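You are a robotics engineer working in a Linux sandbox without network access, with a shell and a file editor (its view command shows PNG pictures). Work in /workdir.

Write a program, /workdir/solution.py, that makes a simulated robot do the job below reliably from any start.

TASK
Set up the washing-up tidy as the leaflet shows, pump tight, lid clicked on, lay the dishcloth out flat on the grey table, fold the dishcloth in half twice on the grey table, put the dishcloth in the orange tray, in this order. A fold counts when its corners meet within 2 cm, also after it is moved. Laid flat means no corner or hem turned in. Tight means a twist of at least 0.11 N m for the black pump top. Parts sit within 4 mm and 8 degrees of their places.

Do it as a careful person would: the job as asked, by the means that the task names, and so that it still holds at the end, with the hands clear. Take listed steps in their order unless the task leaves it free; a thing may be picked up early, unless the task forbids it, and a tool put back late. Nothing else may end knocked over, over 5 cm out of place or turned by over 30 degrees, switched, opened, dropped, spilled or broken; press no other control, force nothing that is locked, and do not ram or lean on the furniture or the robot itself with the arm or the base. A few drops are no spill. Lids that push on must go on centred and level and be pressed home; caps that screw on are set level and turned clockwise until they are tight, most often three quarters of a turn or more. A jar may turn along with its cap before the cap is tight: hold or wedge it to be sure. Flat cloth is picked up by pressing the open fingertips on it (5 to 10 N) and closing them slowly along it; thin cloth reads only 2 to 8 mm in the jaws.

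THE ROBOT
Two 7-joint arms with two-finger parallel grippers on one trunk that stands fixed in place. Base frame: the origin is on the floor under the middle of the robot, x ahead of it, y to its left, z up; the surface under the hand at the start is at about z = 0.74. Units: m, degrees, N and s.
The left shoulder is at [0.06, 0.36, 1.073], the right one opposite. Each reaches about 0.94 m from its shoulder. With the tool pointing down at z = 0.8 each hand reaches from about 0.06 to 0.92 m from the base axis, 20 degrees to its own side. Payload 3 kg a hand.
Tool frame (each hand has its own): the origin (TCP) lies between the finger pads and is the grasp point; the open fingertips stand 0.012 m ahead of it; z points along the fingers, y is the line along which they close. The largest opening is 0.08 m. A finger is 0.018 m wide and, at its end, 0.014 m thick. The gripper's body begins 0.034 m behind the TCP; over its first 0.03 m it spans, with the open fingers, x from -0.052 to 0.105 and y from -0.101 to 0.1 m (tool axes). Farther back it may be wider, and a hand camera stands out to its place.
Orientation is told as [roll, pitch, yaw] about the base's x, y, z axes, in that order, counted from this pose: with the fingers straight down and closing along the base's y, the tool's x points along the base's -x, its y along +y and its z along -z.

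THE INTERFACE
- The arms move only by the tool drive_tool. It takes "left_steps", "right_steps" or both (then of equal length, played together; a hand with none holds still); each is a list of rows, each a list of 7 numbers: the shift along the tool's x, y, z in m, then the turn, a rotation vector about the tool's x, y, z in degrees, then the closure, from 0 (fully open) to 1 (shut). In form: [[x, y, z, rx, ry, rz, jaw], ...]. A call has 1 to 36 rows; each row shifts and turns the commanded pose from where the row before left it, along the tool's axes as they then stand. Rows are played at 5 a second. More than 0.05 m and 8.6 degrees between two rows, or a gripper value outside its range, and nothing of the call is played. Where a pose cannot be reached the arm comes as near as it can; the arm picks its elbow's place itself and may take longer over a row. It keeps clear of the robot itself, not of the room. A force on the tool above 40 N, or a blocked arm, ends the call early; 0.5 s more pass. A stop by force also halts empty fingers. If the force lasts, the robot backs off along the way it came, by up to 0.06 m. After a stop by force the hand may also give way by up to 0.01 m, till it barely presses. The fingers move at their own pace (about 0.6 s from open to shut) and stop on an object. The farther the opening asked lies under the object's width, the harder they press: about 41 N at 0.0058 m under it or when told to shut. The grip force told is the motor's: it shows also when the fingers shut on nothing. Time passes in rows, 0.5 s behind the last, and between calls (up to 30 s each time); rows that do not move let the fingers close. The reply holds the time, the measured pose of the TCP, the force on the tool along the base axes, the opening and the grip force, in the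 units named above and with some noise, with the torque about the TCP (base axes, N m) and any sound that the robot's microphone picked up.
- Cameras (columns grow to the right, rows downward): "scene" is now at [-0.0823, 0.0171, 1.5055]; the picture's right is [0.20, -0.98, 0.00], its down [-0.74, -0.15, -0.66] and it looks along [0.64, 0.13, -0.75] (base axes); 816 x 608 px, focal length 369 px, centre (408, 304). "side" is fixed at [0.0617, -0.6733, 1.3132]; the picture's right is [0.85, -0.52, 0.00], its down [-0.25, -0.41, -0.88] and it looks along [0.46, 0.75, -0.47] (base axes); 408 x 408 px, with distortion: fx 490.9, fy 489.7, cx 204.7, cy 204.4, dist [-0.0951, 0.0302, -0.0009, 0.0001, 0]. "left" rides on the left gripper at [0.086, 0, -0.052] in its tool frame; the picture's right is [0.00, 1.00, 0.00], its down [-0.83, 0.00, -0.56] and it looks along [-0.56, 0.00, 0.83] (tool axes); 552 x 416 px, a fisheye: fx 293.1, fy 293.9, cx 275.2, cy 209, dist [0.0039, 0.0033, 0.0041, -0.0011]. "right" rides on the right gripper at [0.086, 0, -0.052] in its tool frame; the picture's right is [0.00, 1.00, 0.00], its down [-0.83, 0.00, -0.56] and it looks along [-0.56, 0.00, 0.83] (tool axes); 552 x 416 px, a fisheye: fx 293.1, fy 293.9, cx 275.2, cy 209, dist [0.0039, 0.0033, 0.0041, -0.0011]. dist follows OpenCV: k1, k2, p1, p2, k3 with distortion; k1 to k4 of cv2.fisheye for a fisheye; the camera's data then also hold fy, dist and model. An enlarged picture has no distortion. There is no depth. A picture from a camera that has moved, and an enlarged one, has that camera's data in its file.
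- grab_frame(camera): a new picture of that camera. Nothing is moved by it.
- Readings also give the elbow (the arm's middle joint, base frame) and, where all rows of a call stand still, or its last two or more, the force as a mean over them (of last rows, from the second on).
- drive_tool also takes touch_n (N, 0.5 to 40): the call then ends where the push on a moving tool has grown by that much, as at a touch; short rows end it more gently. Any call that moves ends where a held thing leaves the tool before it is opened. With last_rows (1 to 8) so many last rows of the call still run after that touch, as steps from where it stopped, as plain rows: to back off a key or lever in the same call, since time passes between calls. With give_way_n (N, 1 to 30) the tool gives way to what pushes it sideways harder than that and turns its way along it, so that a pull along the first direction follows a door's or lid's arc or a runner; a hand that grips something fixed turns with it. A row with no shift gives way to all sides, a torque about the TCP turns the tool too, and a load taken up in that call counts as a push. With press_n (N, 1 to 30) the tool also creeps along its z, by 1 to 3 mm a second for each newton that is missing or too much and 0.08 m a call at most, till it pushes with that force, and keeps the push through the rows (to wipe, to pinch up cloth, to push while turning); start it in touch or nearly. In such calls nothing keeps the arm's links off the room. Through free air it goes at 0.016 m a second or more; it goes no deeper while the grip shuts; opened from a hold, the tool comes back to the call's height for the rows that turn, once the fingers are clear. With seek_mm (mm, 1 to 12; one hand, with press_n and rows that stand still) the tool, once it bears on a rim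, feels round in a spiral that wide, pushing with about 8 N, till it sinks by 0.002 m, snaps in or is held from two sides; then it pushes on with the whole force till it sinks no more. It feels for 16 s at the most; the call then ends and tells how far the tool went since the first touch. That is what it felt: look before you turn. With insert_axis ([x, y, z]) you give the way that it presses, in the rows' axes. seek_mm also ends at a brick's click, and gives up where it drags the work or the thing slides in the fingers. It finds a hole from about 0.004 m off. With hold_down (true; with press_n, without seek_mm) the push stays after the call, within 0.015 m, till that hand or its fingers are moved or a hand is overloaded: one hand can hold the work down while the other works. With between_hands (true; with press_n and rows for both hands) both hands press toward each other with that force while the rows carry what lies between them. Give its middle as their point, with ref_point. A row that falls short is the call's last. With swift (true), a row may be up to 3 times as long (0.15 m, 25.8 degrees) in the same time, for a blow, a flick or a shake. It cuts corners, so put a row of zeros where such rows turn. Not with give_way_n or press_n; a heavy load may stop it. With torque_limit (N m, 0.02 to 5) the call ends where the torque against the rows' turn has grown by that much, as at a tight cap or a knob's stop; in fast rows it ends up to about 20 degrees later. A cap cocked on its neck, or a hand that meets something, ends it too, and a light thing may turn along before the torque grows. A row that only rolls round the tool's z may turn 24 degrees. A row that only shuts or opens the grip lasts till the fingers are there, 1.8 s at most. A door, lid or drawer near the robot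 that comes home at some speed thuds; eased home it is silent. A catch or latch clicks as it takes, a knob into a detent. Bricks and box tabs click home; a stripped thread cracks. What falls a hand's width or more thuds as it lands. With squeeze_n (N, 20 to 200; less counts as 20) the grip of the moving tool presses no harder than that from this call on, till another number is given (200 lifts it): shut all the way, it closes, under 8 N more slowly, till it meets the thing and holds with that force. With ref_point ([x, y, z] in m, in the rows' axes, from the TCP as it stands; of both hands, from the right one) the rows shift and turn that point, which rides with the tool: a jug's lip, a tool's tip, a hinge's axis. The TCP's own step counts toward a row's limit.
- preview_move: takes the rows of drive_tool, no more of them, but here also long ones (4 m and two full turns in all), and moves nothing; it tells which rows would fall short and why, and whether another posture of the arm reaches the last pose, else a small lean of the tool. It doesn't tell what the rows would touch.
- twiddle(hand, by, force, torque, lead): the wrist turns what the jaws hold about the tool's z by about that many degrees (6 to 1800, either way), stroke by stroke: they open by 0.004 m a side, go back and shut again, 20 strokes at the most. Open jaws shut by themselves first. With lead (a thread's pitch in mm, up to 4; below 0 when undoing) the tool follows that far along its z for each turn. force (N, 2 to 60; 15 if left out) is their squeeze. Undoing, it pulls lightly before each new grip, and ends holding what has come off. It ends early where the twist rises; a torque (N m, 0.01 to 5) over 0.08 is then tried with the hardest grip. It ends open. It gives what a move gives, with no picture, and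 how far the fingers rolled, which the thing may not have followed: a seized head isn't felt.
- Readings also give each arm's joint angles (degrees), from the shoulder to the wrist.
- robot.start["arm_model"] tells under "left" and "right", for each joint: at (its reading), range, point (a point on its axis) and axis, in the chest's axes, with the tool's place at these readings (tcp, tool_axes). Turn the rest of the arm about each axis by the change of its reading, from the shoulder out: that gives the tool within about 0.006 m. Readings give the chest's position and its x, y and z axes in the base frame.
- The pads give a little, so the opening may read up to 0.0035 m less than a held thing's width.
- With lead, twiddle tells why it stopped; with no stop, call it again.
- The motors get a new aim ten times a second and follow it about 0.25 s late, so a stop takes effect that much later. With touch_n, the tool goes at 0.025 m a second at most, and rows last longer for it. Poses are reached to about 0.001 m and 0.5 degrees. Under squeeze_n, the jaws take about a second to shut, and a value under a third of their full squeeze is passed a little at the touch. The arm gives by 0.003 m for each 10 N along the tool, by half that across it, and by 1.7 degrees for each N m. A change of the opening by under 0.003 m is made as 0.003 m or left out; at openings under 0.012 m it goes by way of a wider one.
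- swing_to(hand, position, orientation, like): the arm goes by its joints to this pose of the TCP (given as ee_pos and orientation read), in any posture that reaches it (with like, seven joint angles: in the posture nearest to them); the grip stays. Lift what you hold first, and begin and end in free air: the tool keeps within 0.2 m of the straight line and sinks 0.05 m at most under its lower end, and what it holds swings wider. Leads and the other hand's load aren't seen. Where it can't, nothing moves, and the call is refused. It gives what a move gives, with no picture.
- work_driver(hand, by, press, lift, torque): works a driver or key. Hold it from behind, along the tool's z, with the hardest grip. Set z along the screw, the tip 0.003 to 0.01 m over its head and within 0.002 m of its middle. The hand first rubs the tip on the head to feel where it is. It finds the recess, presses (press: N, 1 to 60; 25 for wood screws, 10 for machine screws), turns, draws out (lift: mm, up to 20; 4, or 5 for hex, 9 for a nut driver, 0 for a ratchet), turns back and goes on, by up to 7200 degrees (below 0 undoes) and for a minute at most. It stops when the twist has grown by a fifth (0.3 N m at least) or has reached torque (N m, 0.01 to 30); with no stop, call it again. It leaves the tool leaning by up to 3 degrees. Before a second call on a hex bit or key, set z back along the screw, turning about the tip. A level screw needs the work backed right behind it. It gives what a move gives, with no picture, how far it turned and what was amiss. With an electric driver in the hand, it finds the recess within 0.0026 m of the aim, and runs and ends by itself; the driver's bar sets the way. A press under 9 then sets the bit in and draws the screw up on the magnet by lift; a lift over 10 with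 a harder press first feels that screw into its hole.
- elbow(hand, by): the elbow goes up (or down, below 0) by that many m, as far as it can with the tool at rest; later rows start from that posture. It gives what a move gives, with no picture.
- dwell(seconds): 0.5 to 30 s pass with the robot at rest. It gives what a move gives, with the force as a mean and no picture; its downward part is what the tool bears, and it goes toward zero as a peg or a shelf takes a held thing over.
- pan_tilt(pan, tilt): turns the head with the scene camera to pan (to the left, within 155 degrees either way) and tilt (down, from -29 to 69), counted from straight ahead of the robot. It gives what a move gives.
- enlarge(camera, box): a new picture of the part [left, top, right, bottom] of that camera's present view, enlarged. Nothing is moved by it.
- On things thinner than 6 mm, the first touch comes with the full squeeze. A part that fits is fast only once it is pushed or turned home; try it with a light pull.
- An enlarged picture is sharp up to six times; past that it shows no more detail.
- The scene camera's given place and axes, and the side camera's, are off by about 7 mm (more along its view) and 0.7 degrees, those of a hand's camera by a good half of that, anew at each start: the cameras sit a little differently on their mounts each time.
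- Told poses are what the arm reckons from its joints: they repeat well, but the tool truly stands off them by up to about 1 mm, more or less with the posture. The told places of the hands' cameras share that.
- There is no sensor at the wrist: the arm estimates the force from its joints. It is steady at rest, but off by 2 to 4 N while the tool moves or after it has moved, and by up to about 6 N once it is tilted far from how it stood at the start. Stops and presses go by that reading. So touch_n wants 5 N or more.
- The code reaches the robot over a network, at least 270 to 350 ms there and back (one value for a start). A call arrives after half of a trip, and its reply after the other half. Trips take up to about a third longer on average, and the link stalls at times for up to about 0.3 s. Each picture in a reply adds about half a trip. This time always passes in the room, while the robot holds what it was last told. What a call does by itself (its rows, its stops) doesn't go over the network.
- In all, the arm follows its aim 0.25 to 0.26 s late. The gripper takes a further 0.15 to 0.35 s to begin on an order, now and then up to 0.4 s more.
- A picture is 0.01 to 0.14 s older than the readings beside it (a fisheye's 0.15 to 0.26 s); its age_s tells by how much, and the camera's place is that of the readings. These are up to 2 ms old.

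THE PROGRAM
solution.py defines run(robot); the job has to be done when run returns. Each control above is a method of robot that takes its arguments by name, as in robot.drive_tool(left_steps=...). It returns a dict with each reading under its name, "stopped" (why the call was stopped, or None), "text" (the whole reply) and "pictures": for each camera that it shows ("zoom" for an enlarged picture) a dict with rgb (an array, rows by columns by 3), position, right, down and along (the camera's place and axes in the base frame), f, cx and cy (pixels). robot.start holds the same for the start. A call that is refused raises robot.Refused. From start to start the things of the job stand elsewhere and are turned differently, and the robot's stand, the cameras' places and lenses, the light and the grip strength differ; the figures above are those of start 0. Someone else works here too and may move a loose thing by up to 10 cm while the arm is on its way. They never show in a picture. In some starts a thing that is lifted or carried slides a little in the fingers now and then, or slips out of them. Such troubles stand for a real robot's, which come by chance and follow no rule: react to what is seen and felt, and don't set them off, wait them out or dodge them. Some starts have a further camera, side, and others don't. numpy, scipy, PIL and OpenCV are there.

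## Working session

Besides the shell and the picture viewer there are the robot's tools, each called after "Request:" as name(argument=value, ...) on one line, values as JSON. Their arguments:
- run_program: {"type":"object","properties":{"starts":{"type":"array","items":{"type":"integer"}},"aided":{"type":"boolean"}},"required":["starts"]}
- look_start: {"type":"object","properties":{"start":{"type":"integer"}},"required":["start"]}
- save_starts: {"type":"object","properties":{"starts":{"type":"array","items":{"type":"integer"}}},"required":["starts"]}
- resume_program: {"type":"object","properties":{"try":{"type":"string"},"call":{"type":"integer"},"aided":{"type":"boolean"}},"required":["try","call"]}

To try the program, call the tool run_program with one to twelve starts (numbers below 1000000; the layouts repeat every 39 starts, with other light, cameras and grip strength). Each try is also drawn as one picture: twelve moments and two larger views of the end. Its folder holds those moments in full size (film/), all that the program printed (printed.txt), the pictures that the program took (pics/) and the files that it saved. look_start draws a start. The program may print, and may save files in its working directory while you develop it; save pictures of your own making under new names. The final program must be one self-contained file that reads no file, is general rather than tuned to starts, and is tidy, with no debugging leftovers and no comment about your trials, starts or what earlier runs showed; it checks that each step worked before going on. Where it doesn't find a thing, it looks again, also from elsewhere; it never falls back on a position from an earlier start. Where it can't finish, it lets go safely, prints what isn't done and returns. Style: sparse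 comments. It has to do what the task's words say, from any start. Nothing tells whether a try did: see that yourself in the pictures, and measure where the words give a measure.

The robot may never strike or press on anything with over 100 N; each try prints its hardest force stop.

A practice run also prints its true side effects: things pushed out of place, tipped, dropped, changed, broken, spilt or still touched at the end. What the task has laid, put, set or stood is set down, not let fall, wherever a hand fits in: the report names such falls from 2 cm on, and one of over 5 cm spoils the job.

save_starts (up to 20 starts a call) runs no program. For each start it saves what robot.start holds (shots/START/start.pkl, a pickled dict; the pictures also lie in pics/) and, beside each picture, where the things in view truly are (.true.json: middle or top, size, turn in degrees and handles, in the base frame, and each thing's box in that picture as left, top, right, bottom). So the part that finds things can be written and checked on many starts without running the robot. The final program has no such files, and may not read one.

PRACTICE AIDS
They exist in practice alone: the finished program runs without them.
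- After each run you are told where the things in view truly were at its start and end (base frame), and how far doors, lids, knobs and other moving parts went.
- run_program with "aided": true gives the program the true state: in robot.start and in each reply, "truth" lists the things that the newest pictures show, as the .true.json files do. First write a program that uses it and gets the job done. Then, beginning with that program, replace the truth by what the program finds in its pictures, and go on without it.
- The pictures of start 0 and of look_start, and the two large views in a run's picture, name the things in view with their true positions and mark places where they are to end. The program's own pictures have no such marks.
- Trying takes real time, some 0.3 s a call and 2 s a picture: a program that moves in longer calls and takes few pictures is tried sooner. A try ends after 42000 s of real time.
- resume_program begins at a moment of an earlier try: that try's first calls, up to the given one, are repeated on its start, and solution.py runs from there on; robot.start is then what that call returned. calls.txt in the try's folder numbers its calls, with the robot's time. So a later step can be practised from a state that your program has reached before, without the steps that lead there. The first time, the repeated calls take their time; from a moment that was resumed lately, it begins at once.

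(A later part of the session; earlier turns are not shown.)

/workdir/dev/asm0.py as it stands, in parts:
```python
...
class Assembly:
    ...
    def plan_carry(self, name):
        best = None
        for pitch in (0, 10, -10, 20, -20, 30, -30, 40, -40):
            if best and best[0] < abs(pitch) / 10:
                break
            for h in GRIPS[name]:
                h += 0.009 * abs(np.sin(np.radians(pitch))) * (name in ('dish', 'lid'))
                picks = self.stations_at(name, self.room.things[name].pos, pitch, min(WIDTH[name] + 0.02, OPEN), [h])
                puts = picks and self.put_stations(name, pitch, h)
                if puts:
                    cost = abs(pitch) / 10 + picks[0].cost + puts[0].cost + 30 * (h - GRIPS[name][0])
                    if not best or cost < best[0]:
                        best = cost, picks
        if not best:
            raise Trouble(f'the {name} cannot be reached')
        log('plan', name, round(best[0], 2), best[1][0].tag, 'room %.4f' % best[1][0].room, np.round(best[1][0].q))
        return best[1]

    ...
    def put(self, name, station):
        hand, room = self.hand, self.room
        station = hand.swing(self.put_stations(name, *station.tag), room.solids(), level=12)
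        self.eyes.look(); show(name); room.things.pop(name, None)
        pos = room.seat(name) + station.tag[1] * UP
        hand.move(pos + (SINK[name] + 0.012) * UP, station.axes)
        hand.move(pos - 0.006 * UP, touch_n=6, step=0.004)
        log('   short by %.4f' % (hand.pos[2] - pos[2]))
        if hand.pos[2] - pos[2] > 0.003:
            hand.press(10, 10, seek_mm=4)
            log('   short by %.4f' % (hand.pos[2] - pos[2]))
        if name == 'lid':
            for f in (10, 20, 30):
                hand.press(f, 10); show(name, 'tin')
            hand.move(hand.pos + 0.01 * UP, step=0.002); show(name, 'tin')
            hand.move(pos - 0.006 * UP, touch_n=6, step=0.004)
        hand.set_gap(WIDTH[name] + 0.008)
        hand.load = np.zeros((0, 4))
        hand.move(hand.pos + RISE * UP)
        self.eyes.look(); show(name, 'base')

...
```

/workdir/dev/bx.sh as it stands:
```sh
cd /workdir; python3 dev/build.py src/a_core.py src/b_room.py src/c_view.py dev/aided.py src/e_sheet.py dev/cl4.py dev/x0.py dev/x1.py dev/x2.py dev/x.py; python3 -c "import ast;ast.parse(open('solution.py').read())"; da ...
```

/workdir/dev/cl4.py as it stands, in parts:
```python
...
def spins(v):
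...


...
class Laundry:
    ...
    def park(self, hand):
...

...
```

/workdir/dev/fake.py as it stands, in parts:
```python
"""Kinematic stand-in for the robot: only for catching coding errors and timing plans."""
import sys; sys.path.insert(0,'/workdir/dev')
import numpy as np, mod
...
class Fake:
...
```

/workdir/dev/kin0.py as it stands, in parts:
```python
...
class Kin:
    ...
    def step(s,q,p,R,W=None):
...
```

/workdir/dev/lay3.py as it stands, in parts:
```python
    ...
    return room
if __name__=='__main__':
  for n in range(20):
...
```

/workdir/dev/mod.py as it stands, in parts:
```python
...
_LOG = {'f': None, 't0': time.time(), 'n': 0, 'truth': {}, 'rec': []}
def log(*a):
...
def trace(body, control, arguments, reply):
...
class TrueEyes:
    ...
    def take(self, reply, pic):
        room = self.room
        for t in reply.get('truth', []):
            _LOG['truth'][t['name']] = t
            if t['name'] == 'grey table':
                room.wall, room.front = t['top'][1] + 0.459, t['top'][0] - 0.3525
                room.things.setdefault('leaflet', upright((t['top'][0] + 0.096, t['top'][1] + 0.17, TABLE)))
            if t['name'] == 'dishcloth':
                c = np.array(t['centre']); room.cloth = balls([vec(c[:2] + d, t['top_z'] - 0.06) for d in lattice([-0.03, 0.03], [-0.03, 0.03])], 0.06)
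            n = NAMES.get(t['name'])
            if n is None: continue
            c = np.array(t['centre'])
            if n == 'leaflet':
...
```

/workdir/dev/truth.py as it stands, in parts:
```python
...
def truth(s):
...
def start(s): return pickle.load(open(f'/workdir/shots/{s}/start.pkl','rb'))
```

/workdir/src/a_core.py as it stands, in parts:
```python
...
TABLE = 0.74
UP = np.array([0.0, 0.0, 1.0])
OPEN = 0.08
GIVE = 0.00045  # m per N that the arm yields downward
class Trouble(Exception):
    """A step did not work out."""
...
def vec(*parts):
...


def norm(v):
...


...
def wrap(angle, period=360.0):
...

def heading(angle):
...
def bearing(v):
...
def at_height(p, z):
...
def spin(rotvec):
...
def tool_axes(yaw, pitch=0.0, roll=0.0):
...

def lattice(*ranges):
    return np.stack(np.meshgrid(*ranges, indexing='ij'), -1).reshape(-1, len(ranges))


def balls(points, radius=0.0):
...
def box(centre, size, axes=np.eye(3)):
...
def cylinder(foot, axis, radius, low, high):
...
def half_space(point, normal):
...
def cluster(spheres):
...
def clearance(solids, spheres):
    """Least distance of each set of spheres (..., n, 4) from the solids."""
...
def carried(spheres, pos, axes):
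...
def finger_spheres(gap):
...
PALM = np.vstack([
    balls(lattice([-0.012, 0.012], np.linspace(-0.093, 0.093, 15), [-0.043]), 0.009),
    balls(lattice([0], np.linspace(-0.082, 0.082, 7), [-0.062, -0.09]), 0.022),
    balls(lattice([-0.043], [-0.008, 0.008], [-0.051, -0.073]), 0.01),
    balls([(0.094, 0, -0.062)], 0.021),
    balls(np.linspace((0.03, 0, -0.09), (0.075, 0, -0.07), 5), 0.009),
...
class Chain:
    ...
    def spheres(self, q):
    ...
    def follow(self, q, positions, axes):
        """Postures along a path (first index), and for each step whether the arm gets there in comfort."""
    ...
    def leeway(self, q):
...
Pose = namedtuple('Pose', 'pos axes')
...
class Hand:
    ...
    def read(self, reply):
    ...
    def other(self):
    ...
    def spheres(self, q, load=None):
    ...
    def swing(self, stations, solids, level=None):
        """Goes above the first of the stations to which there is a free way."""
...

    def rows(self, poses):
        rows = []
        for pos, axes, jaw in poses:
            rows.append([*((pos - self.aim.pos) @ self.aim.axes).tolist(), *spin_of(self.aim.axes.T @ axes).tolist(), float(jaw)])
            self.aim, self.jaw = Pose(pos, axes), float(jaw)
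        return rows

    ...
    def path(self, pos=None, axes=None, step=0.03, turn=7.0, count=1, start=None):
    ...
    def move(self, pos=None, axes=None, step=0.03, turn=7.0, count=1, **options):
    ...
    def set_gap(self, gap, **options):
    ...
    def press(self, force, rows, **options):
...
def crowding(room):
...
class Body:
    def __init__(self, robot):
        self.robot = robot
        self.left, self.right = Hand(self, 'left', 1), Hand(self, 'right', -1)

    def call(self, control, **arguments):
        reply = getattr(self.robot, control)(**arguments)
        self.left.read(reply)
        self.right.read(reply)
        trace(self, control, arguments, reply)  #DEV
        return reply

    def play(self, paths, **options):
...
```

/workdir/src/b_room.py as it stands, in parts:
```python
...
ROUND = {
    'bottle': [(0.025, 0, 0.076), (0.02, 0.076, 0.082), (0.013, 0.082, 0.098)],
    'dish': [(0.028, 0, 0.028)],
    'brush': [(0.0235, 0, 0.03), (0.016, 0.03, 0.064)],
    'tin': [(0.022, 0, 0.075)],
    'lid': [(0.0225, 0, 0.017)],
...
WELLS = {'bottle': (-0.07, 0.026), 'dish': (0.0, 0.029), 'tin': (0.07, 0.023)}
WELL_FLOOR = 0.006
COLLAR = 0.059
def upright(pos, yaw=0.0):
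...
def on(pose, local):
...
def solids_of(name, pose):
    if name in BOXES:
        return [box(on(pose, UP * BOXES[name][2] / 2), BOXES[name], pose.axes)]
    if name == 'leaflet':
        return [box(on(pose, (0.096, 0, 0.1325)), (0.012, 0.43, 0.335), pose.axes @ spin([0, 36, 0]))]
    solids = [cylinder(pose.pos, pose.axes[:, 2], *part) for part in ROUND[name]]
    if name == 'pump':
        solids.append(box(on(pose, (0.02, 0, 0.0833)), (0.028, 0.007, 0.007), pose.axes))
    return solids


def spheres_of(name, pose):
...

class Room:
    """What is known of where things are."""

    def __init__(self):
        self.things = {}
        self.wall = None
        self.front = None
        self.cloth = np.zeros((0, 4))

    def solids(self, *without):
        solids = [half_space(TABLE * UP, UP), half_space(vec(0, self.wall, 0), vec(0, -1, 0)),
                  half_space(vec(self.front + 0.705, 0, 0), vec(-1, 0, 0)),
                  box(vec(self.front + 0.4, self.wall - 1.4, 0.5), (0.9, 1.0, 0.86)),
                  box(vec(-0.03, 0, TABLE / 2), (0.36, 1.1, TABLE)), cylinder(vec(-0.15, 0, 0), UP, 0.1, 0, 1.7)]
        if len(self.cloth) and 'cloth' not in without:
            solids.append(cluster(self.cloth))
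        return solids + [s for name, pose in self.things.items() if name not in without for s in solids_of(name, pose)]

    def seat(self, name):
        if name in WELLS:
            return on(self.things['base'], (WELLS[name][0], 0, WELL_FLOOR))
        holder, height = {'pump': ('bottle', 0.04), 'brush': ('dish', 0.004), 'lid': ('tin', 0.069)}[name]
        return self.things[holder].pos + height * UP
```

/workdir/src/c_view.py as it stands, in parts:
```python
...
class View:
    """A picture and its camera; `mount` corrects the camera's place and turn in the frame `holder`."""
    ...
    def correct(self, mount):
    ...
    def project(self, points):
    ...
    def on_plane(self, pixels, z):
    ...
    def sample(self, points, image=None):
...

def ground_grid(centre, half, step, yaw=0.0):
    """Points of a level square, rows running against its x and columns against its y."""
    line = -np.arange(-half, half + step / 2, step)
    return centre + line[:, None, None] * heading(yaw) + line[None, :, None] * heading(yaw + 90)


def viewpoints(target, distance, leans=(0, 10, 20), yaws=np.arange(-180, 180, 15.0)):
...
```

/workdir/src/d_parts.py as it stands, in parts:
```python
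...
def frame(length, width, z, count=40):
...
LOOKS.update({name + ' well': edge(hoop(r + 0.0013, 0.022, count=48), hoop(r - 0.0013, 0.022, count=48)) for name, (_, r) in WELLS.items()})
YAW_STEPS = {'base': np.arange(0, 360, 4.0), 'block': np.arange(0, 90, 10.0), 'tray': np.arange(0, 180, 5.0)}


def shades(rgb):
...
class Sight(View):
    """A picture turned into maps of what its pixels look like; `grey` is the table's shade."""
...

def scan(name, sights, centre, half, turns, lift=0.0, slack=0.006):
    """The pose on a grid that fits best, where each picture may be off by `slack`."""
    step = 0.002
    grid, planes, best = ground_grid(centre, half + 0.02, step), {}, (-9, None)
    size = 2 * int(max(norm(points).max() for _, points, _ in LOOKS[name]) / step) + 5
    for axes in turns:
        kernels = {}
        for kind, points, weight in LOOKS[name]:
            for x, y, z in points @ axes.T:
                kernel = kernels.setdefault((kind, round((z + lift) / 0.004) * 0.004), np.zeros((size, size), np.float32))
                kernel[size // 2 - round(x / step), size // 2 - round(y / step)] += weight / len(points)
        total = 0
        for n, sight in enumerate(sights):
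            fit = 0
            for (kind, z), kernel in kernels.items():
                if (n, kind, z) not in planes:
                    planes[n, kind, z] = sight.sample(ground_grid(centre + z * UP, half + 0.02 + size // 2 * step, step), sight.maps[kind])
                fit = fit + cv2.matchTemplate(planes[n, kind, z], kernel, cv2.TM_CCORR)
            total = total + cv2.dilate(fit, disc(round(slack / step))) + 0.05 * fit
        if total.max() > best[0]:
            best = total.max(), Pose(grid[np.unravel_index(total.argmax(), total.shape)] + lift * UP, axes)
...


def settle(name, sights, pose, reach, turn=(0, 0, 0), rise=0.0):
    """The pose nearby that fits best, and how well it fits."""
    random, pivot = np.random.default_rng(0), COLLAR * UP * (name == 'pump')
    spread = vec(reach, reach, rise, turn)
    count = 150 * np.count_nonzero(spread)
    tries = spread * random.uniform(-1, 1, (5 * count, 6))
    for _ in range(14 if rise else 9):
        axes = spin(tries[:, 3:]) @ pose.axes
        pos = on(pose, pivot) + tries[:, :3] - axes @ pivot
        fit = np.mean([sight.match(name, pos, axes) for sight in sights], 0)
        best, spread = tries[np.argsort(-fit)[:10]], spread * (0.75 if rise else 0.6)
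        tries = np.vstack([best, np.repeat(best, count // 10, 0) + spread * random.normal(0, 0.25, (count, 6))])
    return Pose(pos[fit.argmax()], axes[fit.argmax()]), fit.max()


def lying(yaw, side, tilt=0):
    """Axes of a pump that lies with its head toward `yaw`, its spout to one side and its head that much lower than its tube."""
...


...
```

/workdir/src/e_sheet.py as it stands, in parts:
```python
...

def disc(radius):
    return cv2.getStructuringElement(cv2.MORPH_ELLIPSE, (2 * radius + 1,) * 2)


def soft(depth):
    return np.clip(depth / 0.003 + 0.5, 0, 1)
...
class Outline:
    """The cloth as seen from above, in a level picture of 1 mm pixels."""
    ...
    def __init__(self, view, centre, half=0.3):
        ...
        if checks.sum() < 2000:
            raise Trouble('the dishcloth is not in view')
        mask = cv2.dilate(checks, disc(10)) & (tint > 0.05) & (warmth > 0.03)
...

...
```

```bash
cd /workdir; python3 - <<'E'
s=open('src/a_core.py').read()
s=s.replace('''    def rows(self, poses):''','''    def park(self, solids):
        pos = vec(0.4, 0.36 * self.side, 1.1)
        if norm(self.pos - pos) > 0.03:
            self.swing(self.stations([(pos, tool_axes(yaw), abs(yaw) / 50, None) for yaw in (0, -20, 20)], solids, self.gap, 0.0), solids)

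    def rows(self, poses):''')
s=s.replace('''        self.left, self.right = Hand(self, 'left', 1), Hand(self, 'right', -1)
''','''        self.left, self.right = Hand(self, 'left', 1), Hand(self, 'right', -1)
        self.heard = ''
''')
s=s.replace('''        trace(self''','''        self.heard += str(reply.get('heard') or '')
        trace(self''')
s=s.replace('''def lattice(''','''def spins(rotvecs):
    return spin(rotvecs.reshape(-1, 3)).reshape(rotvecs.shape + (3,))


def lattice(''')
open('src/a_core.py','w').write(s)

s=open('src/b_room.py').read()
s=s.replace('''    if name == 'leaflet':
        return [box(on(pose, (0.096, 0, 0.1325)), (0.012, 0.43, 0.335), pose.axes @ spin([0, 36, 0]))]
''','')
i=s.index('class Room')
s=s[:i]+'''class Room:
    """What is known of where things are. The table stands square to the robot, between a wall on the left and a counter."""

    def __init__(self):
        self.things, self.fitted = {}, []
        self.front, self.wall = 0.24, 0.53
        self.cloth = np.zeros((0, 4))

    def solids(self, *without):
        solids = [half_space(TABLE * UP, UP), half_space(vec(0, self.wall, 0), vec(0, -1, 0)),
                  half_space(vec(self.front + 0.71, 0, 0), vec(-1, 0, 0)),
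                  box(vec(self.front + 0.4, self.wall - 1.4, 0.5), (0.9, 1.0, 0.86)),
                  box(vec(-0.03, 0, TABLE / 2), (0.36, 1.1, TABLE)), cylinder(vec(-0.15, 0, 0), UP, 0.1, 0, 1.7)]
        if 'base' not in self.things:
            return solids + [box(vec(0.7, 0.1, TABLE), (0.9, 1.2, 0.25)), box(vec(0.9, 0.3, TABLE), (0.4, 0.8, 0.56))]
        # The leaflet leans back from a line behind the base.
        foot = max(self.front + 0.45, on(self.things['base'], lattice([-0.108, 0.108], [-0.04, 0.04], [0]))[:, 0].max())
        solids.append(box(vec(foot + 0.096, self.wall - 0.29, TABLE + 0.1325), (0.012, 0.58, 0.335), spin([0, 36, 0])))
        if len(self.cloth) and 'cloth' not in without:
            solids.append(cluster(self.cloth))
        return solids + [s for name, pose in self.things.items() if name not in without for s in solids_of(name, pose)]

    def seat(self, name):
        if name in WELLS:
            return on(self.things['base'], (WELLS[name][0], 0, WELL_FLOOR))
        holder, height = STACKED[name]
        return self.things[holder].pos + height * UP

    def move_base(self, pose):
        self.things['base'] = pose
        for name in self.fitted:
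            self.things[name] = Pose(self.seat(name), self.things[name].axes)
'''
s=s.replace("WELL_FLOOR =","STACKED = {'pump': ('bottle', 0.04), 'brush': ('dish', 0.004), 'lid': ('tin', 0.069)}\nWELL_FLOOR =")
open('src/b_room.py','w').write(s)

s=open('src/e_sheet.py').read()
d='''def disc(radius):
    return cv2.getStructuringElement(cv2.MORPH_ELLIPSE, (2 * radius + 1,) * 2)


'''
open('src/e_sheet.py','w').write(s.replace(d,''))
s=open('src/c_view.py').read()
s=s.replace('def ground_grid',d+'def ground_grid')
open('src/c_view.py','w').write(s)

s=open('src/d_parts.py').read()
s=s[:s.index('def lying')]
s=s.replace("def scan(name, sights, centre, half, turns, lift=0.0, slack=0.006):\n    \"\"\"The pose on a grid that fits best, where each picture may be off by `slack`.\"\"\"",
 "def scan(name, sights, centre, half, turns, taken=(), lift=0.0, slack=0.006):\n    \"\"\"The free pose on a grid that fits best, where each picture may be off by `slack`.\"\"\"")
s=s.replace("ground_grid(centre, half + 0.02, step), {}, (-9, None)","ground_grid(centre, half, step), {}, (-99, None)\n    barred = -9.0 * (clearance(taken, balls(grid.reshape(-1, 3) + 0.005 * UP)[:, None]) < 0.008).reshape(grid.shape[:2])")
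s=s.replace("half + 0.02 + size","half + size").replace("        total = 0\n","        total = barred\n")
s=s.replace("turn=(0, 0, 0), rise=0.0):","turn=0.0):")
s=s.replace('''    random, pivot = np.random.default_rng(0), COLLAR * UP * (name == 'pump')
    spread = vec(reach, reach, rise, turn)
    count = 150 * np.count_nonzero(spread)
    tries = spread * random.uniform(-1, 1, (5 * count, 6))
    for _ in range(14 if rise else 9):
        axes = spin(tries[:, 3:]) @ pose.axes
        pos = on(pose, pivot) + tries[:, :3] - axes @ pivot
''','''    random, pivot = np.random.default_rng(0), COLLAR * UP * (name == 'pump')
    spread, count = vec(reach, reach, turn), 500 if turn else 250
    tries = spread * random.uniform(-1, 1, (6 * count, 3))
    for _ in range(9):
        axes = spin(tries[:, 2:] * UP) @ pose.axes
        pos = on(pose, pivot) + tries * (1, 1, 0) - axes @ pivot
''').replace("spread * (0.75 if rise else 0.6)","spread * 0.6").replace("(count, 6))])","(count, 3))])")
s=s.replace("'tray': np.arange(0, 180, 5.0)}","'tray': np.arange(0, 180, 5.0)}\nLEAST_FIT = {'base': 0.6, 'bottle': 0.8, 'dish': 0.6, 'tin': 0.55, 'lid': 0.6, 'block': 0.6, 'brush': 0.45, 'pump': 0.65, 'tray': 0.7}")
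s+='''def lying(collar, yaw, side, tipped):
    """A pump with its head toward `yaw` and its spout to one side; it rests on its collar or has tipped onto its head."""
    tilt, roll, height = (107.3, 78, 0.0188) if tipped else (90, 66, 0.017)
    axes = spin(yaw * UP) @ spin([0, tilt, 0]) @ spin(side * roll * UP)
    return Pose(at_height(collar, TABLE + height) - COLLAR * axes[:, 2], axes)


def light_steps(sight, start, across, along):
    """Places on a line over the table top, and how the light rises there on most lines beside it."""
    places = start + np.arange(0, 0.3, 0.0005)[:, None] * across
    light = np.median(sight.sample(places[:, None] + np.linspace(0, 1, 60)[:, None] * along, sight.maps['light']), 1)
    return places, ndimage.gaussian_filter1d(light, 2, order=1)


class Eyes:
    """Finds things with the left hand's camera."""

    def __init__(self, body, room):
        self.body, self.room, self.hand = body, room, body.left
        self.mount, self.grey = np.zeros(6), None

    def look(self, wide=False):
        reply = self.body.call('grab_frame', camera='left') if wide else self.body.call('enlarge', camera='left', box=[110, 0, 440, 295])
        picture = reply['pictures']['left' if wide else 'zoom']
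        if self.grey is None:
            view = View(picture)
            self.grey = np.median(view.sample(ground_grid(vec(0.58, 0.22, TABLE), 0.12, 0.005), shades(view.rgb)), (0, 1))
        return Sight(picture, self.hand.axes, self.mount, self.grey)

    def visit(self, target, distance, leans=(0, 10, 20), yaws=np.arange(-180, 180, 15.0)):
        solids = self.room.solids()
        self.hand.other.park(solids)
        self.hand.swing(self.hand.stations(viewpoints(target, distance, leans, yaws), solids, self.hand.gap, 0.0), solids)
        return self.look()

    def explore(self):
        """Finds the table and all that is on it, and how the camera sits on its mount."""
        room = self.room
        first = self.visit(vec(0.48, 0.3, TABLE), 0.5, yaws=(0, -15, 15))
        self.find_edges(first)
        self.survey(calibrate=True)
        first.correct(self.mount)
        self.find_edges(first)
        outline = Outline(self.find_tray(), vec(room.front + 0.27, room.wall - 0.5, TABLE))
        room.cloth = balls(outline.grid[::25, ::25][outline.mask[::25, ::25] > 0] + 0.008 * UP, 0.02)

    def find_edges(self, sight):
        places, rise = light_steps(sight, vec(0.2, 0.05, TABLE), heading(0), vec(0, 0.45, 0))
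        steps = np.flatnonzero((rise > 0.035) & (rise == ndimage.maximum_filter1d(rise, 21)))
        if not len(steps):
            raise Trouble('the front edge of the table is not in view')
        self.room.front = places[steps[-1], 0]
        places, rise = light_steps(sight, vec(self.room.front + 0.02, 0.45, TABLE), heading(90), vec(0.25, 0, 0))
        self.room.wall = places[rise.argmin(), 1] + 0.01
        log('edges %.4f %.4f' % (self.room.front, self.room.wall))  #DEV

    def find_tray(self):
        room = self.room
        centre = room.things['tray'].pos if 'tray' in room.things else vec(room.front + 0.24, room.wall - 0.68, TABLE)
        for yaws in ((-60, -45, -75, -30, -90), (0, -15, 15, 30), (-135, -150, -120)):
            sight = self.visit(centre, 0.5, (0, 10, 20, 30), yaws)
            pose, fit = settle('tray', [sight], scan('tray', [sight], centre, 0.2, spin(YAW_STEPS['tray'][:, None] * UP), slack=0.002), 0.006, 4)
            told('tray', pose, fit)  #DEV
            if fit > LEAST_FIT['tray']:
                room.things['tray'] = pose
                return sight
        raise Trouble('the tray is not in view')

    def survey(self, calibrate=False):
        """Finds the base and the parts that are not yet in it, from three sides."""
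        room, lost = self.room, []
        centre = vec(room.front + 0.23, room.wall - 0.24, TABLE)
        for turn in (0, -45):
            sights = []
            for distance, leans, yaw in ((0.5, (0, 10, 20), 0), (0.46, (15, 5, 25), 80), (0.46, (10, 0, 20), -150)):
                try:
                    sights.append(self.visit(centre, distance, leans, yaw + turn * np.sign(yaw or 1) + np.array([0, 15, -15, 30, -30])))
                except Trouble:
                    continue
            if len(sights) < 1 + calibrate:
                continue
            things, lost = self.find_parts(sights, centre)
            if not lost:
                if calibrate:
                    self.calibrate(sights, things)
                    things, lost = self.find_parts(sights, centre, things)
                room.things.update(things)
                room.move_base(things['base'])
                return
        raise Trouble('cannot find the ' + ', '.join(lost or ['parts']))

    def find_parts(self, sights, centre, known=None):
        room, things, fits = self.room, {}, {}
        taken = [half_space(vec(room.front, 0, 0), vec(1, 0, 0)), half_space(vec(0, room.wall, 0), vec(0, -1, 0))]
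        for name in ('base', 'bottle', 'dish', 'tin', 'lid', 'block', 'brush', 'pump'):
            if name in room.fitted:
                continue
            if known:
                guesses = [known[name]]
            elif name == 'pump':
                guesses = self.pump_guesses(sights, centre, taken, things['block'])
            else:
                guesses = [scan(name, sights, centre, 0.29, spin(YAW_STEPS.get(name, np.zeros(1))[:, None] * UP), taken)]
            turn = {'base': 4, 'block': 10, 'pump': 20}.get(name, 0)
            found = [settle(name, sights, guess, 0.008, turn) for guess in guesses]
            things[name], fits[name] = max(found, key=lambda f: f[1] + 0.4 * (f[0].axes[2, 2] > 0.7))
            taken += solids_of(name, things[name])
            told(name, things[name], fits[name])  #DEV
        return things, [name for name in things if fits[name] < LEAST_FIT[name]]

    @staticmethod
    def pump_guesses(sights, centre, taken, block):
        turns = [lying(centre, yaw, side, False).axes for yaw in range(0, 360, 15) for side in (1, -1)]
        rough = scan('pump', sights, centre, 0.31, turns, taken, 0.017, 0.004)
        return ([lying(on(rough, COLLAR * UP), bearing(rough.axes[:, 2]), side, tipped) for side in (1, -1) for tipped in (False, True)]
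                + [upright(block.pos + 0.006 * UP, yaw) for yaw in range(0, 360, 40)])

    def calibrate(self, sights, things):
        """The mount for which all pictures agree on where the rims are."""
        rims = {**{name + ' well': (upright(on(things['base'], (x, 0, 0))), 0.022) for name, (x, _) in WELLS.items()},
                **{name: (things[name], ROUND[name][-1][-1]) for name in ('bottle', 'dish', 'tin', 'lid')}}
        heights = np.array([TABLE + top for _, top in rims.values()])
        found = [[settle(name, [sight], pose, 0.012) for name, (pose, _) in rims.items()] for sight in sights]
        pixels = [sight.project(np.array([at_height(pose.pos, z) for (pose, _), z in zip(row, heights)])) for sight, row in zip(sights, found)]
        trust = np.array([[fit > 0.55 * LEAST_FIT.get(name, 0.6) / 0.6 for name, (_, fit) in zip(rims, row)] for row in found])[..., None] + 1e-6

        def misfit(mount):
            for sight in sights:
                sight.correct(mount)
            places = np.array([sight.on_plane(p, heights)[:, :2] for sight, p in zip(sights, pixels)])
            spacing = (norm(places[:, 0] - places[:, 2]) - WELLS['tin'][0] + WELLS['bottle'][0]) * trust[:, 0, 0] * trust[:, 2, 0]
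            return vec((trust * (places - (trust * places).sum(0) / trust.sum(0))).ravel() / 0.0004, spacing / 0.0002, mount / usual)

        usual = np.repeat([0.004, 0.4], 3)
        self.mount = least_squares(misfit, np.zeros(6), x_scale=usual, loss='soft_l1').x
        rest = misfit(self.mount)
        log('mount', self.mount * np.repeat([1000, 1], 3), 'rms %.2f' % np.sqrt(np.mean(rest ** 2)), 'trusted', trust.sum().round())  #DEV

    def confirm(self, name, sight, pose, reach=0.012, turn=0.0, share=1.0):
        """The thing's pose, if it is about where it is expected."""
        found, fit = settle(name, [sight], pose, reach, turn)
        told(name, found, fit, pose)  #DEV
        if fit < share * LEAST_FIT[name] or norm(found.pos - pose.pos) > 2 * reach:
            raise Trouble(f'the {name} is not where it was')
        return found
'''
open('src/d_parts.py','w').write(s)
E
cat > src/f_tidy.py <<'E'
# ---------------------------------------------------------------- setting up the tidy

# For each part in the leaflet's order: heights to grip it at, its width there, and how deep it goes into its seat.
Part = namedtuple('Part', 'grips width sink')
PARTS = {'bottle': Part((0.069, 0.074), 0.05, 0.016), 'pump': Part((0.062,), 0.034, 0.058), 'dish': Part((0.029,), 0.056, 0.016),
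         'brush': Part((0.052,), 0.032, 0.024), 'tin': Part((0.052, 0.062), 0.044, 0.016), 'lid': Part((0.0185,), 0.045, 0.006)}
YAWS = np.arange(-180, 180, 10.0)
RISE = 0.12


def holder_of(name):
    return STACKED[name][0] if name in STACKED else 'base'


class Tidy:
    def __init__(self, body, room, eyes):
        self.body, self.room, self.eyes, self.hand = body, room, eyes, body.left
        self.origin = None

    def set_up(self):
        for name in PARTS:
            self.insist(self.fit, name)
            if name == 'pump':
                self.insist(self.screw_down)
            if name == 'lid':
                self.insist(self.click_lid)

    def insist(self, step, *arguments):
        for tries_left in (4, 3, 2, 1, 0):
            try:
                return step(*arguments)
            except Trouble as trouble:
                log('TROUBLE', trouble)  #DEV
                self.withdraw()
                if not tries_left:
                    raise trouble
                self.eyes.survey()

    def withdraw(self):
        """Sets down what is held where it came from, lets go and lifts the hand."""
        hand = self.hand
        if self.origin and hand.gap > 0.01:
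            hand.move(at_height(hand.pos, max(hand.pos[2], self.origin.above[2] - 0.02)))
            hand.swing([self.origin], self.room.solids())
            hand.move(self.origin.pos - 0.004 * UP, touch_n=6, step=0.005)
        self.origin, hand.load = None, np.zeros((0, 4))
        hand.set_gap(min(hand.gap + 0.012, OPEN))
        hand.move(at_height(hand.pos, max(hand.pos[2], TABLE + 0.2)), touch_n=15)

    def picks(self, name, pitch, height):
        """Stations to take the part from; their tag is the tool's pose in the part's frame."""
        pose, yaws = self.room.things[name], YAWS
        if name == 'pump':
            level = bearing(np.cross(UP, pose.axes[:, 2]) @ pose.axes) + 90
            yaws = YAWS[np.abs(wrap(YAWS, 180)) <= 40] if pose.axes[2, 2] > 0.7 else (level, level + 180)
        grips = [Pose(height * UP, tool_axes(yaw, pitch)) for yaw in yaws]
        options = [(on(pose, grip.pos), pose.axes @ grip.axes, 0, grip) for grip in grips]
        return self.hand.stations(options, self.room.solids(name), PARTS[name].width + 0.02, RISE, 0.0015, near=solids_of(name, pose))

    def puts(self, name, grip):
        room, holder = self.room, holder_of(name)
        options = [(room.seat(name) + grip.pos, spin(yaw * UP) @ grip.axes, 0, grip) for yaw in YAWS]
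        rise = max(PARTS[name].sink + 0.03, TABLE + 0.12 - room.seat(name)[2])
        return self.hand.stations(options, room.solids(name, holder), PARTS[name].width + 0.008, rise, 0.0015, near=solids_of(holder, room.things[holder]))

    def plan(self, name):
        lies = self.room.things[name].axes[2, 2] < 0.7
        best = 99, None
        for rank, lean in enumerate((45, 55, 35, 65, 25, 75, 90) if lies else (0, 10, 20, 30, 40, 50, 60)):
            for pitch in {lean, -lean}:
                for height in PARTS[name].grips:
                    extra = rank + 30 * (height - PARTS[name].grips[0])
                    if extra + 0.5 > best[0]:
                        continue
                    low = name in ('dish', 'lid') or name == 'pump' and not lies
                    height += low * 0.009 * np.sin(np.radians(lean)) + 0.004 * (name == 'pump' and not lies)
                    picks = self.picks(name, pitch, height)
                    puts = picks and self.puts(name, picks[0].tag)
                    if puts and extra + picks[0].cost + puts[0].cost < best[0]:
                        best = extra + picks[0].cost + puts[0].cost, picks
                        note = pitch, round(height, 4), 'room %.4f %.4f' % (picks[0].room, puts[0].room)  #DEV
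        if not best[1]:
            raise Trouble(f'the {name} cannot be reached')
        log('PLAN', name, round(best[0], 1), *note)  #DEV
        return best[1]

    def fit(self, name):
        hand, room = self.hand, self.room
        grip = self.pick(name)
        station = hand.swing(self.puts(name, grip), room.solids(), level=None if name == 'pump' else 12)
        seat = self.find_seat(name)
        pos = seat + grip.pos
        self.reach(pos + (PARTS[name].sink + 0.008) * UP, station.axes)
        self.body.heard = ''
        hand.move(pos - 0.006 * UP, touch_n=6, step=0.005)
        log('   short by %.4f' % (hand.pos[2] - pos[2]))  #DEV
        if hand.pos[2] - pos[2] > (0.0065 if name == 'pump' else 0.003):
            hand.press(9, 10, seek_mm=4)
            log('   short by %.4f' % (hand.pos[2] - pos[2]))  #DEV
        if hand.pos[2] - pos[2] > (0.009 if name == 'pump' else 0.0045 if name == 'lid' else 0.008):
            raise Trouble(f'the {name} does not go into its place')
        if name == 'lid':
            hand.press(21, 10)
        if name == 'pump':
            hand.press(8, 5)
        hand.move(hand.pos + 0.0005 * UP)
        hand.set_gap(PARTS[name].width + (0.025 if name == 'pump' else 0.008))
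        self.origin, hand.load = None, np.zeros((0, 4))
        room.things[name] = Pose(at_height(hand.pos, seat[2]), hand.axes @ grip.axes.T)
        hand.move(at_height(hand.pos, station.above[2]))
        room.things[name] = self.eyes.confirm(name, self.eyes.look(wide=True), upright(room.things[name].pos, bearing(room.things[name].axes[:, 0])),
                                              0.003, 15 * (name == 'pump'), 0.6)
        room.fitted.append(name)

    def reach(self, pos, axes=None):
        if self.hand.move(pos, axes, touch_n=8)['stopped']:
            raise Trouble('something is in the way')

    def pick(self, name):
        hand, room = self.hand, self.room
        stations = self.plan(name)
        hand.set_gap(min(PARTS[name].width + 0.02, OPEN))
        station = hand.swing(stations, room.solids())
        self.reach(station.pos + 0.07 * UP)
        pose = self.eyes.confirm(name, self.eyes.look(wide=True), room.things[name], turn=10 * (name == 'pump'))
        grip = station.tag
        pos, axes = on(pose, grip.pos), pose.axes @ grip.axes
        hand.move(pos + 0.06 * UP, axes)
        self.reach(pos)
        hand.set_gap(0)
        log('   gap', hand.gap)  #DEV
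        if abs(hand.gap + 0.0013 - PARTS[name].width) > 0.0035:
            raise Trouble(f'the grip on the {name} has missed')
        self.origin = station._replace(pos=pos, axes=axes, above=pos + RISE * UP)
        hand.load = spheres_of(name, Pose(-grip.pos @ grip.axes, grip.axes.T))
        del room.things[name]
        if hand.move(pos + RISE * UP, step=0.02)['stopped'] or hand.gap < PARTS[name].width - 0.008:
            raise Trouble(f'the {name} has slipped')
        return grip

    def find_seat(self, name):
        room, holder = self.room, holder_of(name)
        if self.hand.gap < PARTS[name].width - 0.008:
            raise Trouble(f'the {name} has slipped')
        sight = self.eyes.look(wide=True)
        if holder != 'base':
            room.things[holder] = self.eyes.confirm(holder, sight, room.things[holder], share=0.7)
            return room.seat(name)
        room.move_base(self.eyes.confirm('base', sight, room.things['base'], turn=5, share=0.7))
        well, fit = settle(name + ' well', [sight], upright(at_height(room.seat(name), TABLE)), 0.002)
        told(name + ' well', well, fit, upright(at_height(room.seat(name), TABLE)))  #DEV
        return well.pos + WELL_FLOOR * UP if fit > 0.35 else room.seat(name)

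    def plan_strokes(self):
        """A station at the pump from which the hand can turn it clockwise by a quarter turn, and back."""
        hand, room = self.hand, self.room
        pos = room.seat('pump') + 0.063 * UP
        solids, best = room.solids('pump', 'bottle'), (99, None)
        turns = spin(np.r_[0:-91:-10][:, None] * UP)[:, None]
        for rank, pitch in enumerate((0, 15, -15, 30, -30)):
            if best[0] < rank + 1:
                break
            stations = hand.stations([(pos, tool_axes(yaw, pitch), 0, pitch) for yaw in YAWS], solids, OPEN, 0.07)
            if not stations:
                continue
            axes = turns @ np.array([s.axes for s in stations])
            q, fine = hand.chain.follow(np.array([s.q for s in stations]), np.broadcast_to(pos, axes.shape[:-1]), axes)
            space = np.minimum(clearance(solids, carried(np.vstack([PALM, finger_spheres(OPEN)]), pos, axes)), clearance(solids, hand.chain.spheres(q)) / 2).min(0)
            cost = (np.array([s.cost for s in stations]) + rank + crowding(space) + 99 * ((space < 0.002) | ~fine.all(0))
                    + np.maximum(15 - hand.chain.leeway(q).min(0), 0) / 5 + np.maximum(45 - q[..., 3].min(0), 0) / 10)
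            if cost.min() < best[0]:
                best = cost.min(), [stations[i] for i in np.argsort(cost) if cost[i] < 99]
        if not best[1]:
            raise Trouble('there is no room to turn the pump')
        log('PLAN strokes', round(best[0], 1), best[1][0].tag, round(bearing(-best[1][0].axes[:, 0])))  #DEV
        return best[1]

    def stroke(self, start, most, force=0, parts=1):
        """Grips the collar clear of the spout and turns it clockwise by up to `most`; gives the angle and the mean twist."""
        hand, room = self.hand, self.room
        pump = room.things['pump']
        grip = at_height(pump.pos, pump.pos[2] + 0.063)
        fingers = np.vstack([finger_spheres(gap) for gap in (0.034, 0.046, 0.058)] + [PALM])
        spout = solids_of('pump', pump)[-1:]
        free = lambda back, turn: clearance(spout, carried(fingers, grip, spin((turn - back) * UP) @ start)) > 0.001
        backs = np.arange(0, 90, 2.5)
        options = [(back, turn) for back in backs if free(back, 0) for turn in np.minimum(np.arange(90 - back, 0, -2.5), most)]
        if not options:
            raise Trouble('the spout is in the way')
        back, turn = max(options, key=lambda o: o[1] + 90 - next((b for b in backs if free(b, o[1])), 999) * (o[1] < most))
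        axes = spin(-back * UP) @ start
        way = hand.path(grip + 0.012 * UP, axes, turn=23 if abs(start[2, 2]) > 0.999 and abs(hand.aim.axes[2, 2]) > 0.999 else 8)
        self.body.play({hand: way + hand.path(grip, axes, start=way[-1])})
        hand.set_gap(0)
        if abs(hand.gap - 0.033) > 0.003:
            raise Trouble('the grip on the pump has missed')
        way = hand.path(grip - GIVE * force * UP)
        twists = []
        for _ in range(parts):
            way += hand.path(axes=spin(-turn / parts * UP) @ hand.aim.axes, turn=8, start=way[-1] if way else None)
            if self.body.play({hand: way})['stopped']:
                raise Trouble('the pump jams')
            way, twists = [], twists + [hand.torque[2]]
        log('   stroke back %.0f turn %.0f force %.0f twist %.2f z %.4f' % (back, turn, hand.force[2], np.mean(twists), hand.pos[2]))  #DEV
        room.things['pump'] = Pose(at_height(pump.pos, pump.pos[2] + min(hand.pos[2] - grip[2] + 0.00006 * force, 0)), spin(-turn * UP) @ pump.axes)
        hand.move(at_height(grip, hand.pos[2]))
        hand.set_gap(OPEN)
        return turn, np.mean(twists)

    def find_pump(self):
        room, sight = self.room, self.eyes.look(wide=True)
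        room.things['pump'] = self.eyes.confirm('pump', sight, room.things['pump'], turn=60)

    def screw_down(self):
        """The bottle is pressed into its well so that it holds against the twist, then left to turn along till the spout points right."""
        hand, room = self.hand, self.room
        hand.set_gap(OPEN)
        station = hand.swing(self.plan_strokes(), room.solids())
        room.things['pump'] = Pose(room.seat('pump') + 0.003 * UP, room.things['pump'].axes)
        self.find_pump()
        turned = 0
        while turned < 600:
            turned += self.stroke(station.axes, 90, 10 if turned < 400 else 22)[0]
        for force in (28, 32, 34):
            twist = self.stroke(station.axes, 60, force, 6)[1] - self.stroke(station.axes, 60, 0, 6)[1]
            log('   twist %.2f' % twist)  #DEV
            if twist > 0.12:
                break
        for _ in range(3):
            hand.move(station.above, station.axes, turn=8)
            room.things['pump'] = Pose(at_height(room.things['pump'].pos, room.seat('pump')[2]), room.things['pump'].axes)
            self.find_pump()
            rest = wrap(bearing(room.things['pump'].axes[:, 0]) - bearing(room.things['base'].axes[:, 0]) + 90)
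            log('   spout off %.0f' % rest)  #DEV
            if abs(rest) < 5:
                break
            rest %= 360
            while rest > 1:
                rest -= self.stroke(station.axes, rest)[0]
        self.eyes.survey()

    def click_lid(self):
        hand, room = self.hand, self.room
        for force in (30, 36):
            if 'snap' in self.body.heard:
                return
            top = room.things['lid'].pos + 0.029 * UP
            hand.set_gap(0.012)
            options = [(top, tool_axes(yaw, pitch), abs(pitch) / 10, None) for yaw in YAWS for pitch in (0, 15, -15, 30, -30)]
            station = hand.swing(hand.stations(options, room.solids('lid', 'tin'), 0.012, 0.07), room.solids())
            lid = self.eyes.confirm('lid', self.eyes.look(wide=True), room.things['lid'], share=0.6)
            hand.move(lid.pos + 0.04 * UP)
            hand.move(lid.pos + 0.024 * UP, touch_n=6, step=0.004)
            hand.press(force, 12)
            hand.move(station.above)
E
cat > dev/told.py <<'E'
NAMES = {'tidy base': 'base', 'brown soap bottle': 'bottle', 'black pump top': 'pump', 'pump block': 'block', 'brush dish': 'dish',
         'round pot brush': 'brush', 'steel tin': 'tin', 'wooden tin lid': 'lid', 'orange tray': 'tray', 'tidy leaflet': 'leaflet'}


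def told(name, pose, fit, guess=None):
    t = {NAMES.get(k): v for k, v in _LOG['truth'].items()}.get('base' if 'well' in name else name)
    s = '   SEEN %s fit %.2f at %s yaw %.0f' % (name, fit, pose.pos.round(4), bearing(pose.axes[:, 0 if pose.axes[2, 2] > 0.7 else 2]))
    if guess is not None: s += ' moved %s' % ((pose.pos - guess.pos)[:2] * 1000).round(1)
    if t:
        c = np.array(t['centre'])
        if 'well' in name: c = c + WELLS[name.split()[0]][0] * heading(t['yaw'])
        p = on(pose, (0.0085, 0, 0.045)) if name == 'pump' else pose.pos
        s += ' err %s true yaw %.0f tilt %.0f foot %.3f' % (((p - c)[:2] * 1000).round(1), t['yaw'], t['tilt'], t['foot_top_z'][0])
    log(s)
E
cat > dev/r_asm.py <<'E'
def run(robot):
    body, room = Body(robot), Room()
    eyes = Eyes(body, room)
    try:
        eyes.explore()
        Tidy(body, room, eyes).set_up()
        body.left.park(room.solids())
        print('done')
    except Trouble as e:
        log('FAILED', e); print('FAILED', e)
E
cat > dev/b.sh <<'E'
cd /workdir; python3 dev/build.py $2 src/a_core.py src/b_room.py src/c_view.py dev/told.py src/e_sheet.py src/d_parts.py src/f_tidy.py $(ls src/g_*.py 2>/dev/null) dev/$1.py
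E
sh dev/b.sh r_asm mod
cat > dev/p1.py <<'E'
"""Planning of all assembly steps on the saved layouts."""
import sys,time; sys.path.insert(0,'/workdir/dev')
from fake import *
from told import NAMES
def layout(n):
    T=truth(n); room=Room(); t=T['grey table']['top']; room.front=t[0]-0.357; room.wall=t[1]+0.459
    for k,t in T.items():
        name=NAMES.get(k)
        if k=='dishcloth': room.cloth=balls([vec(np.array(t['centre'][:2])+d,TABLE+.008) for d in lattice(*[np.arange(-.05,.051,.025)]*2)],.02)
        if name in(None,'leaflet'): continue
        c=np.array(t['centre'])
        if name!='pump': room.things[name]=upright(at_height(c,TABLE),t['yaw'])
        elif t['tilt']<20: room.things[name]=upright(c-.0085*heading(t['yaw']-90)-.045*UP,t['yaw']-90)
        else:
            y=t['yaw']-90+62.6*(t['tilt']>100); room.things[name]=lying(c+.014*heading(y)-.007*heading(y+90),y,1,t['tilt']>100)
    return room
if __name__=='__main__':
  for n in map(int,sys.argv[1:]):
    print('=====',n); f=Fake(n); body=Body(f); room=layout(n); job=Tidy(body,room,None); t0=time.time()
    mod.trace=lambda *a:None
    body.right.park(room.solids()); body.left.park(room.solids())
    for name in PARTS:
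        try:
            st=job.plan(name); h=body.left; s=h.swing(st,room.solids()); grip=s.tag
            h.load=spheres_of(name,Pose(-grip.pos@grip.axes,grip.axes.T)); room.things.pop(name)
            h.swing(job.puts(name,grip),room.solids(),level=None if name=='pump' else 12)
        except Trouble as e: print('   !!!',name,e)
        h.load=np.zeros((0,4))
        room.things[name]=upright(room.seat(name),bearing(room.things['base'].axes[:,0])-90); room.fitted.append(name)
        if name=='pump':
            try: h.swing(job.plan_strokes(),room.solids())
            except Trouble as e: print('   !!!',e)
    print('   cpu %.0f'%(time.time()-t0))
E
cd dev; (python3 p1.py 0 1 2 3 4 5 6 7 8 9 > /tmp/p1a.txt 2>&1 &); python3 p1.py 10 11 12 13 14 15 16 17 18 19 > /tmp/p1b.txt 2>&1; sleep 15; cat /tmp/p1a.txt /tmp/p1b.txt | sed 's/PLAN //; s/room //; s/0\.0/./g' | tr '\n' '|' | sed 's/=====/\n/g'
```

```text
 0|bottle 1.4 0 .74 .100 .680|pump 6.2 -65 .62 .023 .240|strokes 0.4 0 -30|dish 2.2 10 .306 .172 .147|brush 1.0 0 .52 .220 .132|tin 1.1 0 .62 .209 .319|lid 1.3 0 .185 .065 .360|   cpu 4|
 1|bottle 1.3 0 .74 .100 .510|pump 3.1 -45 .62 .022 .231|strokes 0.5 0 -40|dish 3.0 10 .306 .172 .136|brush 4.3 0 .52 .220 .143|tin 3.3 -10 .52 .071 .253|lid 2.4 10 .201 .067 .428|   cpu 6|
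 2|bottle 1.4 0 .74 .100 .494|pump 5.6 -55 .62 .020 .209|strokes 0.3 0 120|dish 3.7 -20 .321 .177 .187|brush 2.1 0 .52 .220 .155|tin 1.7 0 .62 .210 .301|lid 3.5 10 .201 .067 .453|   cpu 8|
 3|bottle 2.3 0 .74 .100 .382|pump 9.1 -75 .62 .024 .117|strokes 2.3 0 120|dish 2.8 10 .306 .172 .102|brush 5.5 -10 .52 .096 .110|tin 0.8 0 .62 .210 .246|lid 1.8 0 .185 .065 .259|   cpu 8|
 4|bottle 1.4 0 .74 .100 .680|pump 2.9 -45 .62 .022 .276|strokes 0.3 0 -20|dish 2.6 0 .29 .170 .078|brush 0.9 0 .52 .220 .132|tin 0.7 0 .62 .210 .319|lid 1.5 0 .185 .065 .360|   cpu 5|
 5|bottle 1.5 0 .74 .100 .680|pump 3.3 -45 .62 .022 .276|strokes 0.2 0 -70|dish 4.2 30 .335 .157 .140|brush 2.0 10 .52 .195 .149|tin 1.1 0 .62 .210 .319|lid 1.4 0 .185 .065 .360|   cpu 6|
 6|bottle 5.3 -30 .69 .047 .345|   !!! pump the pump cannot be reached|strokes 0.1 0 60|dish 2.0 0 .29 .170 .086|brush 1.0 0 .52 .220 .110|tin 0.7 0 .62 .210 .330|lid 1.4 0 .185 .065 .374|   cpu 4|
 7|bottle 1.3 0 .74 .100 .680|pump 4.1 -45 .62 .022 .276|strokes 0.4 0 -40|dish 1.8 0 .29 .167 .113|brush 1.8 10 .52 .194 .162|tin 6.6 -20 .62 .061 .250|lid 2.5 0 .185 .065 .439|   cpu 7|
 8|bottle 2.2 0 .74 .100 .618|pump 2.9 -45 .62 .022 .253|strokes 0.3 0 -30|dish 3.5 0 .29 .154 .078|brush 6.0 -20 .52 .035 .215|tin 0.7 0 .62 .210 .365|lid 4.1 10 .201 .067 .433|   cpu 6|
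 9|bottle 3.8 -20 .74 .089 .576|   !!! pump the pump cannot be reached|strokes 0.1 0 30|dish 2.3 0 .29 .170 .073|brush 2.2 0 .52 .137 .132|tin 0.8 0 .62 .210 .319|lid 1.5 0 .185 .065 .360|   cpu 4|<sys>:0: UserWarning: Gimbal lock detected. Setting third angle to zero since it is not possible to uniquely determine all angles.|/workdir/dev/mod.py:421: UserWarning: Gimbal lock detected. Setting third angle to zero since it is not possible to uniquely determine all angles.|  reply = getattr(self.robot, control)(**arguments)|
 10|bottle 1.3 0 .74 .100 .380|pump 1.7 0 .66 .047 .380|strokes 0.5 0 120|dish 2.5 0 .29 .170 .072|brush 1.2 0 .52 .220 .121|tin 0.7 0 .62 .210 .294|lid 3.7 -10 .201 .067 .389|   cpu 7|
 11|bottle 1.3 0 .74 .100 .441|pump 5.2 -55 .62 .016 .194|strokes 1.6 0 120|dish 2.9 10 .306 .172 .139|brush 1.8 10 .52 .195 .172|tin 4.7 -10 .62 .111 .279|lid 3.1 10 .201 .067 .392|   cpu 7|
 12|bottle 2.6 -10 .74 .084 .526|pump 11.3 90 .62 .033 .138|strokes 2.6 -15 30|dish 2.5 0 .29 .170 .093|brush 1.2 0 .52 .220 .110|tin 0.7 0 .62 .210 .335|lid 1.5 0 .185 .065 .379|   cpu 6|
 13|bottle 2.1 0 .74 .100 .572|pump 9.3 90 .62 .033 .138|strokes 0.4 0 40|dish 2.8 0 .29 .146 .113|brush 0.8 0 .52 .220 .144|tin 1.4 0 .62 .210 .295|lid 1.5 0 .185 .065 .393|   cpu 7|
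 14|bottle 1.3 0 .74 .100 .680|pump 8.2 -55 .62 .020 .257|strokes 0.4 0 -30|dish 2.3 0 .29 .170 .113|brush 0.9 0 .52 .220 .144|tin 1.7 0 .62 .205 .242|lid 1.4 0 .185 .065 .332|   cpu 5|
 15|bottle 1.3 0 .74 .100 .605|pump 1.6 0 .66 .050 .420|strokes 0.2 0 40|dish 3.6 10 .306 .172 .124|brush 1.0 0 .52 .220 .155|tin 4.0 -10 .62 .183 .122|lid 3.2 -10 .201 .067 .127|   cpu 10|
 16|bottle 1.3 0 .74 .100 .650|   !!! pump the pump cannot be reached|strokes . 0 10|dish 2.3 10 .306 .172 .151|brush 1.0 0 .52 .220 .121|tin 0.6 0 .62 .210 .325|lid 1.4 0 .185 .065 .367|   cpu 5|
 17|bottle 1.4 0 .74 .100 .648|pump 2.9 -45 .62 .022 .276|strokes 0.3 0 -50|dish 3.7 -20 .321 .177 .168|brush 1.6 0 .52 .220 .107|tin 0.9 0 .62 .210 .310|lid 1.6 0 .185 .065 .313|   cpu 5|
 18|bottle 1.2 0 .74 .100 .680|pump 4.1 -55 .62 .020 .257|strokes 0.5 0 -30|dish 3.7 10 .306 .172 .115|brush 1.8 0 .52 .220 .121|tin 2.8 10 .62 .183 .295|lid 2.6 10 .201 .067 .390|   cpu 7|
 19|bottle 1.3 0 .74 .100 .680|pump 3.4 -45 .62 .022 .271|strokes 0.3 0 -30|dish 4.0 0 .29 .044 .072|brush 4.0 -20 .52 .106 .214|tin 0.8 0 .62 .210 .366|lid 4.6 -10 .201 .026 .453|   cpu 4|
```

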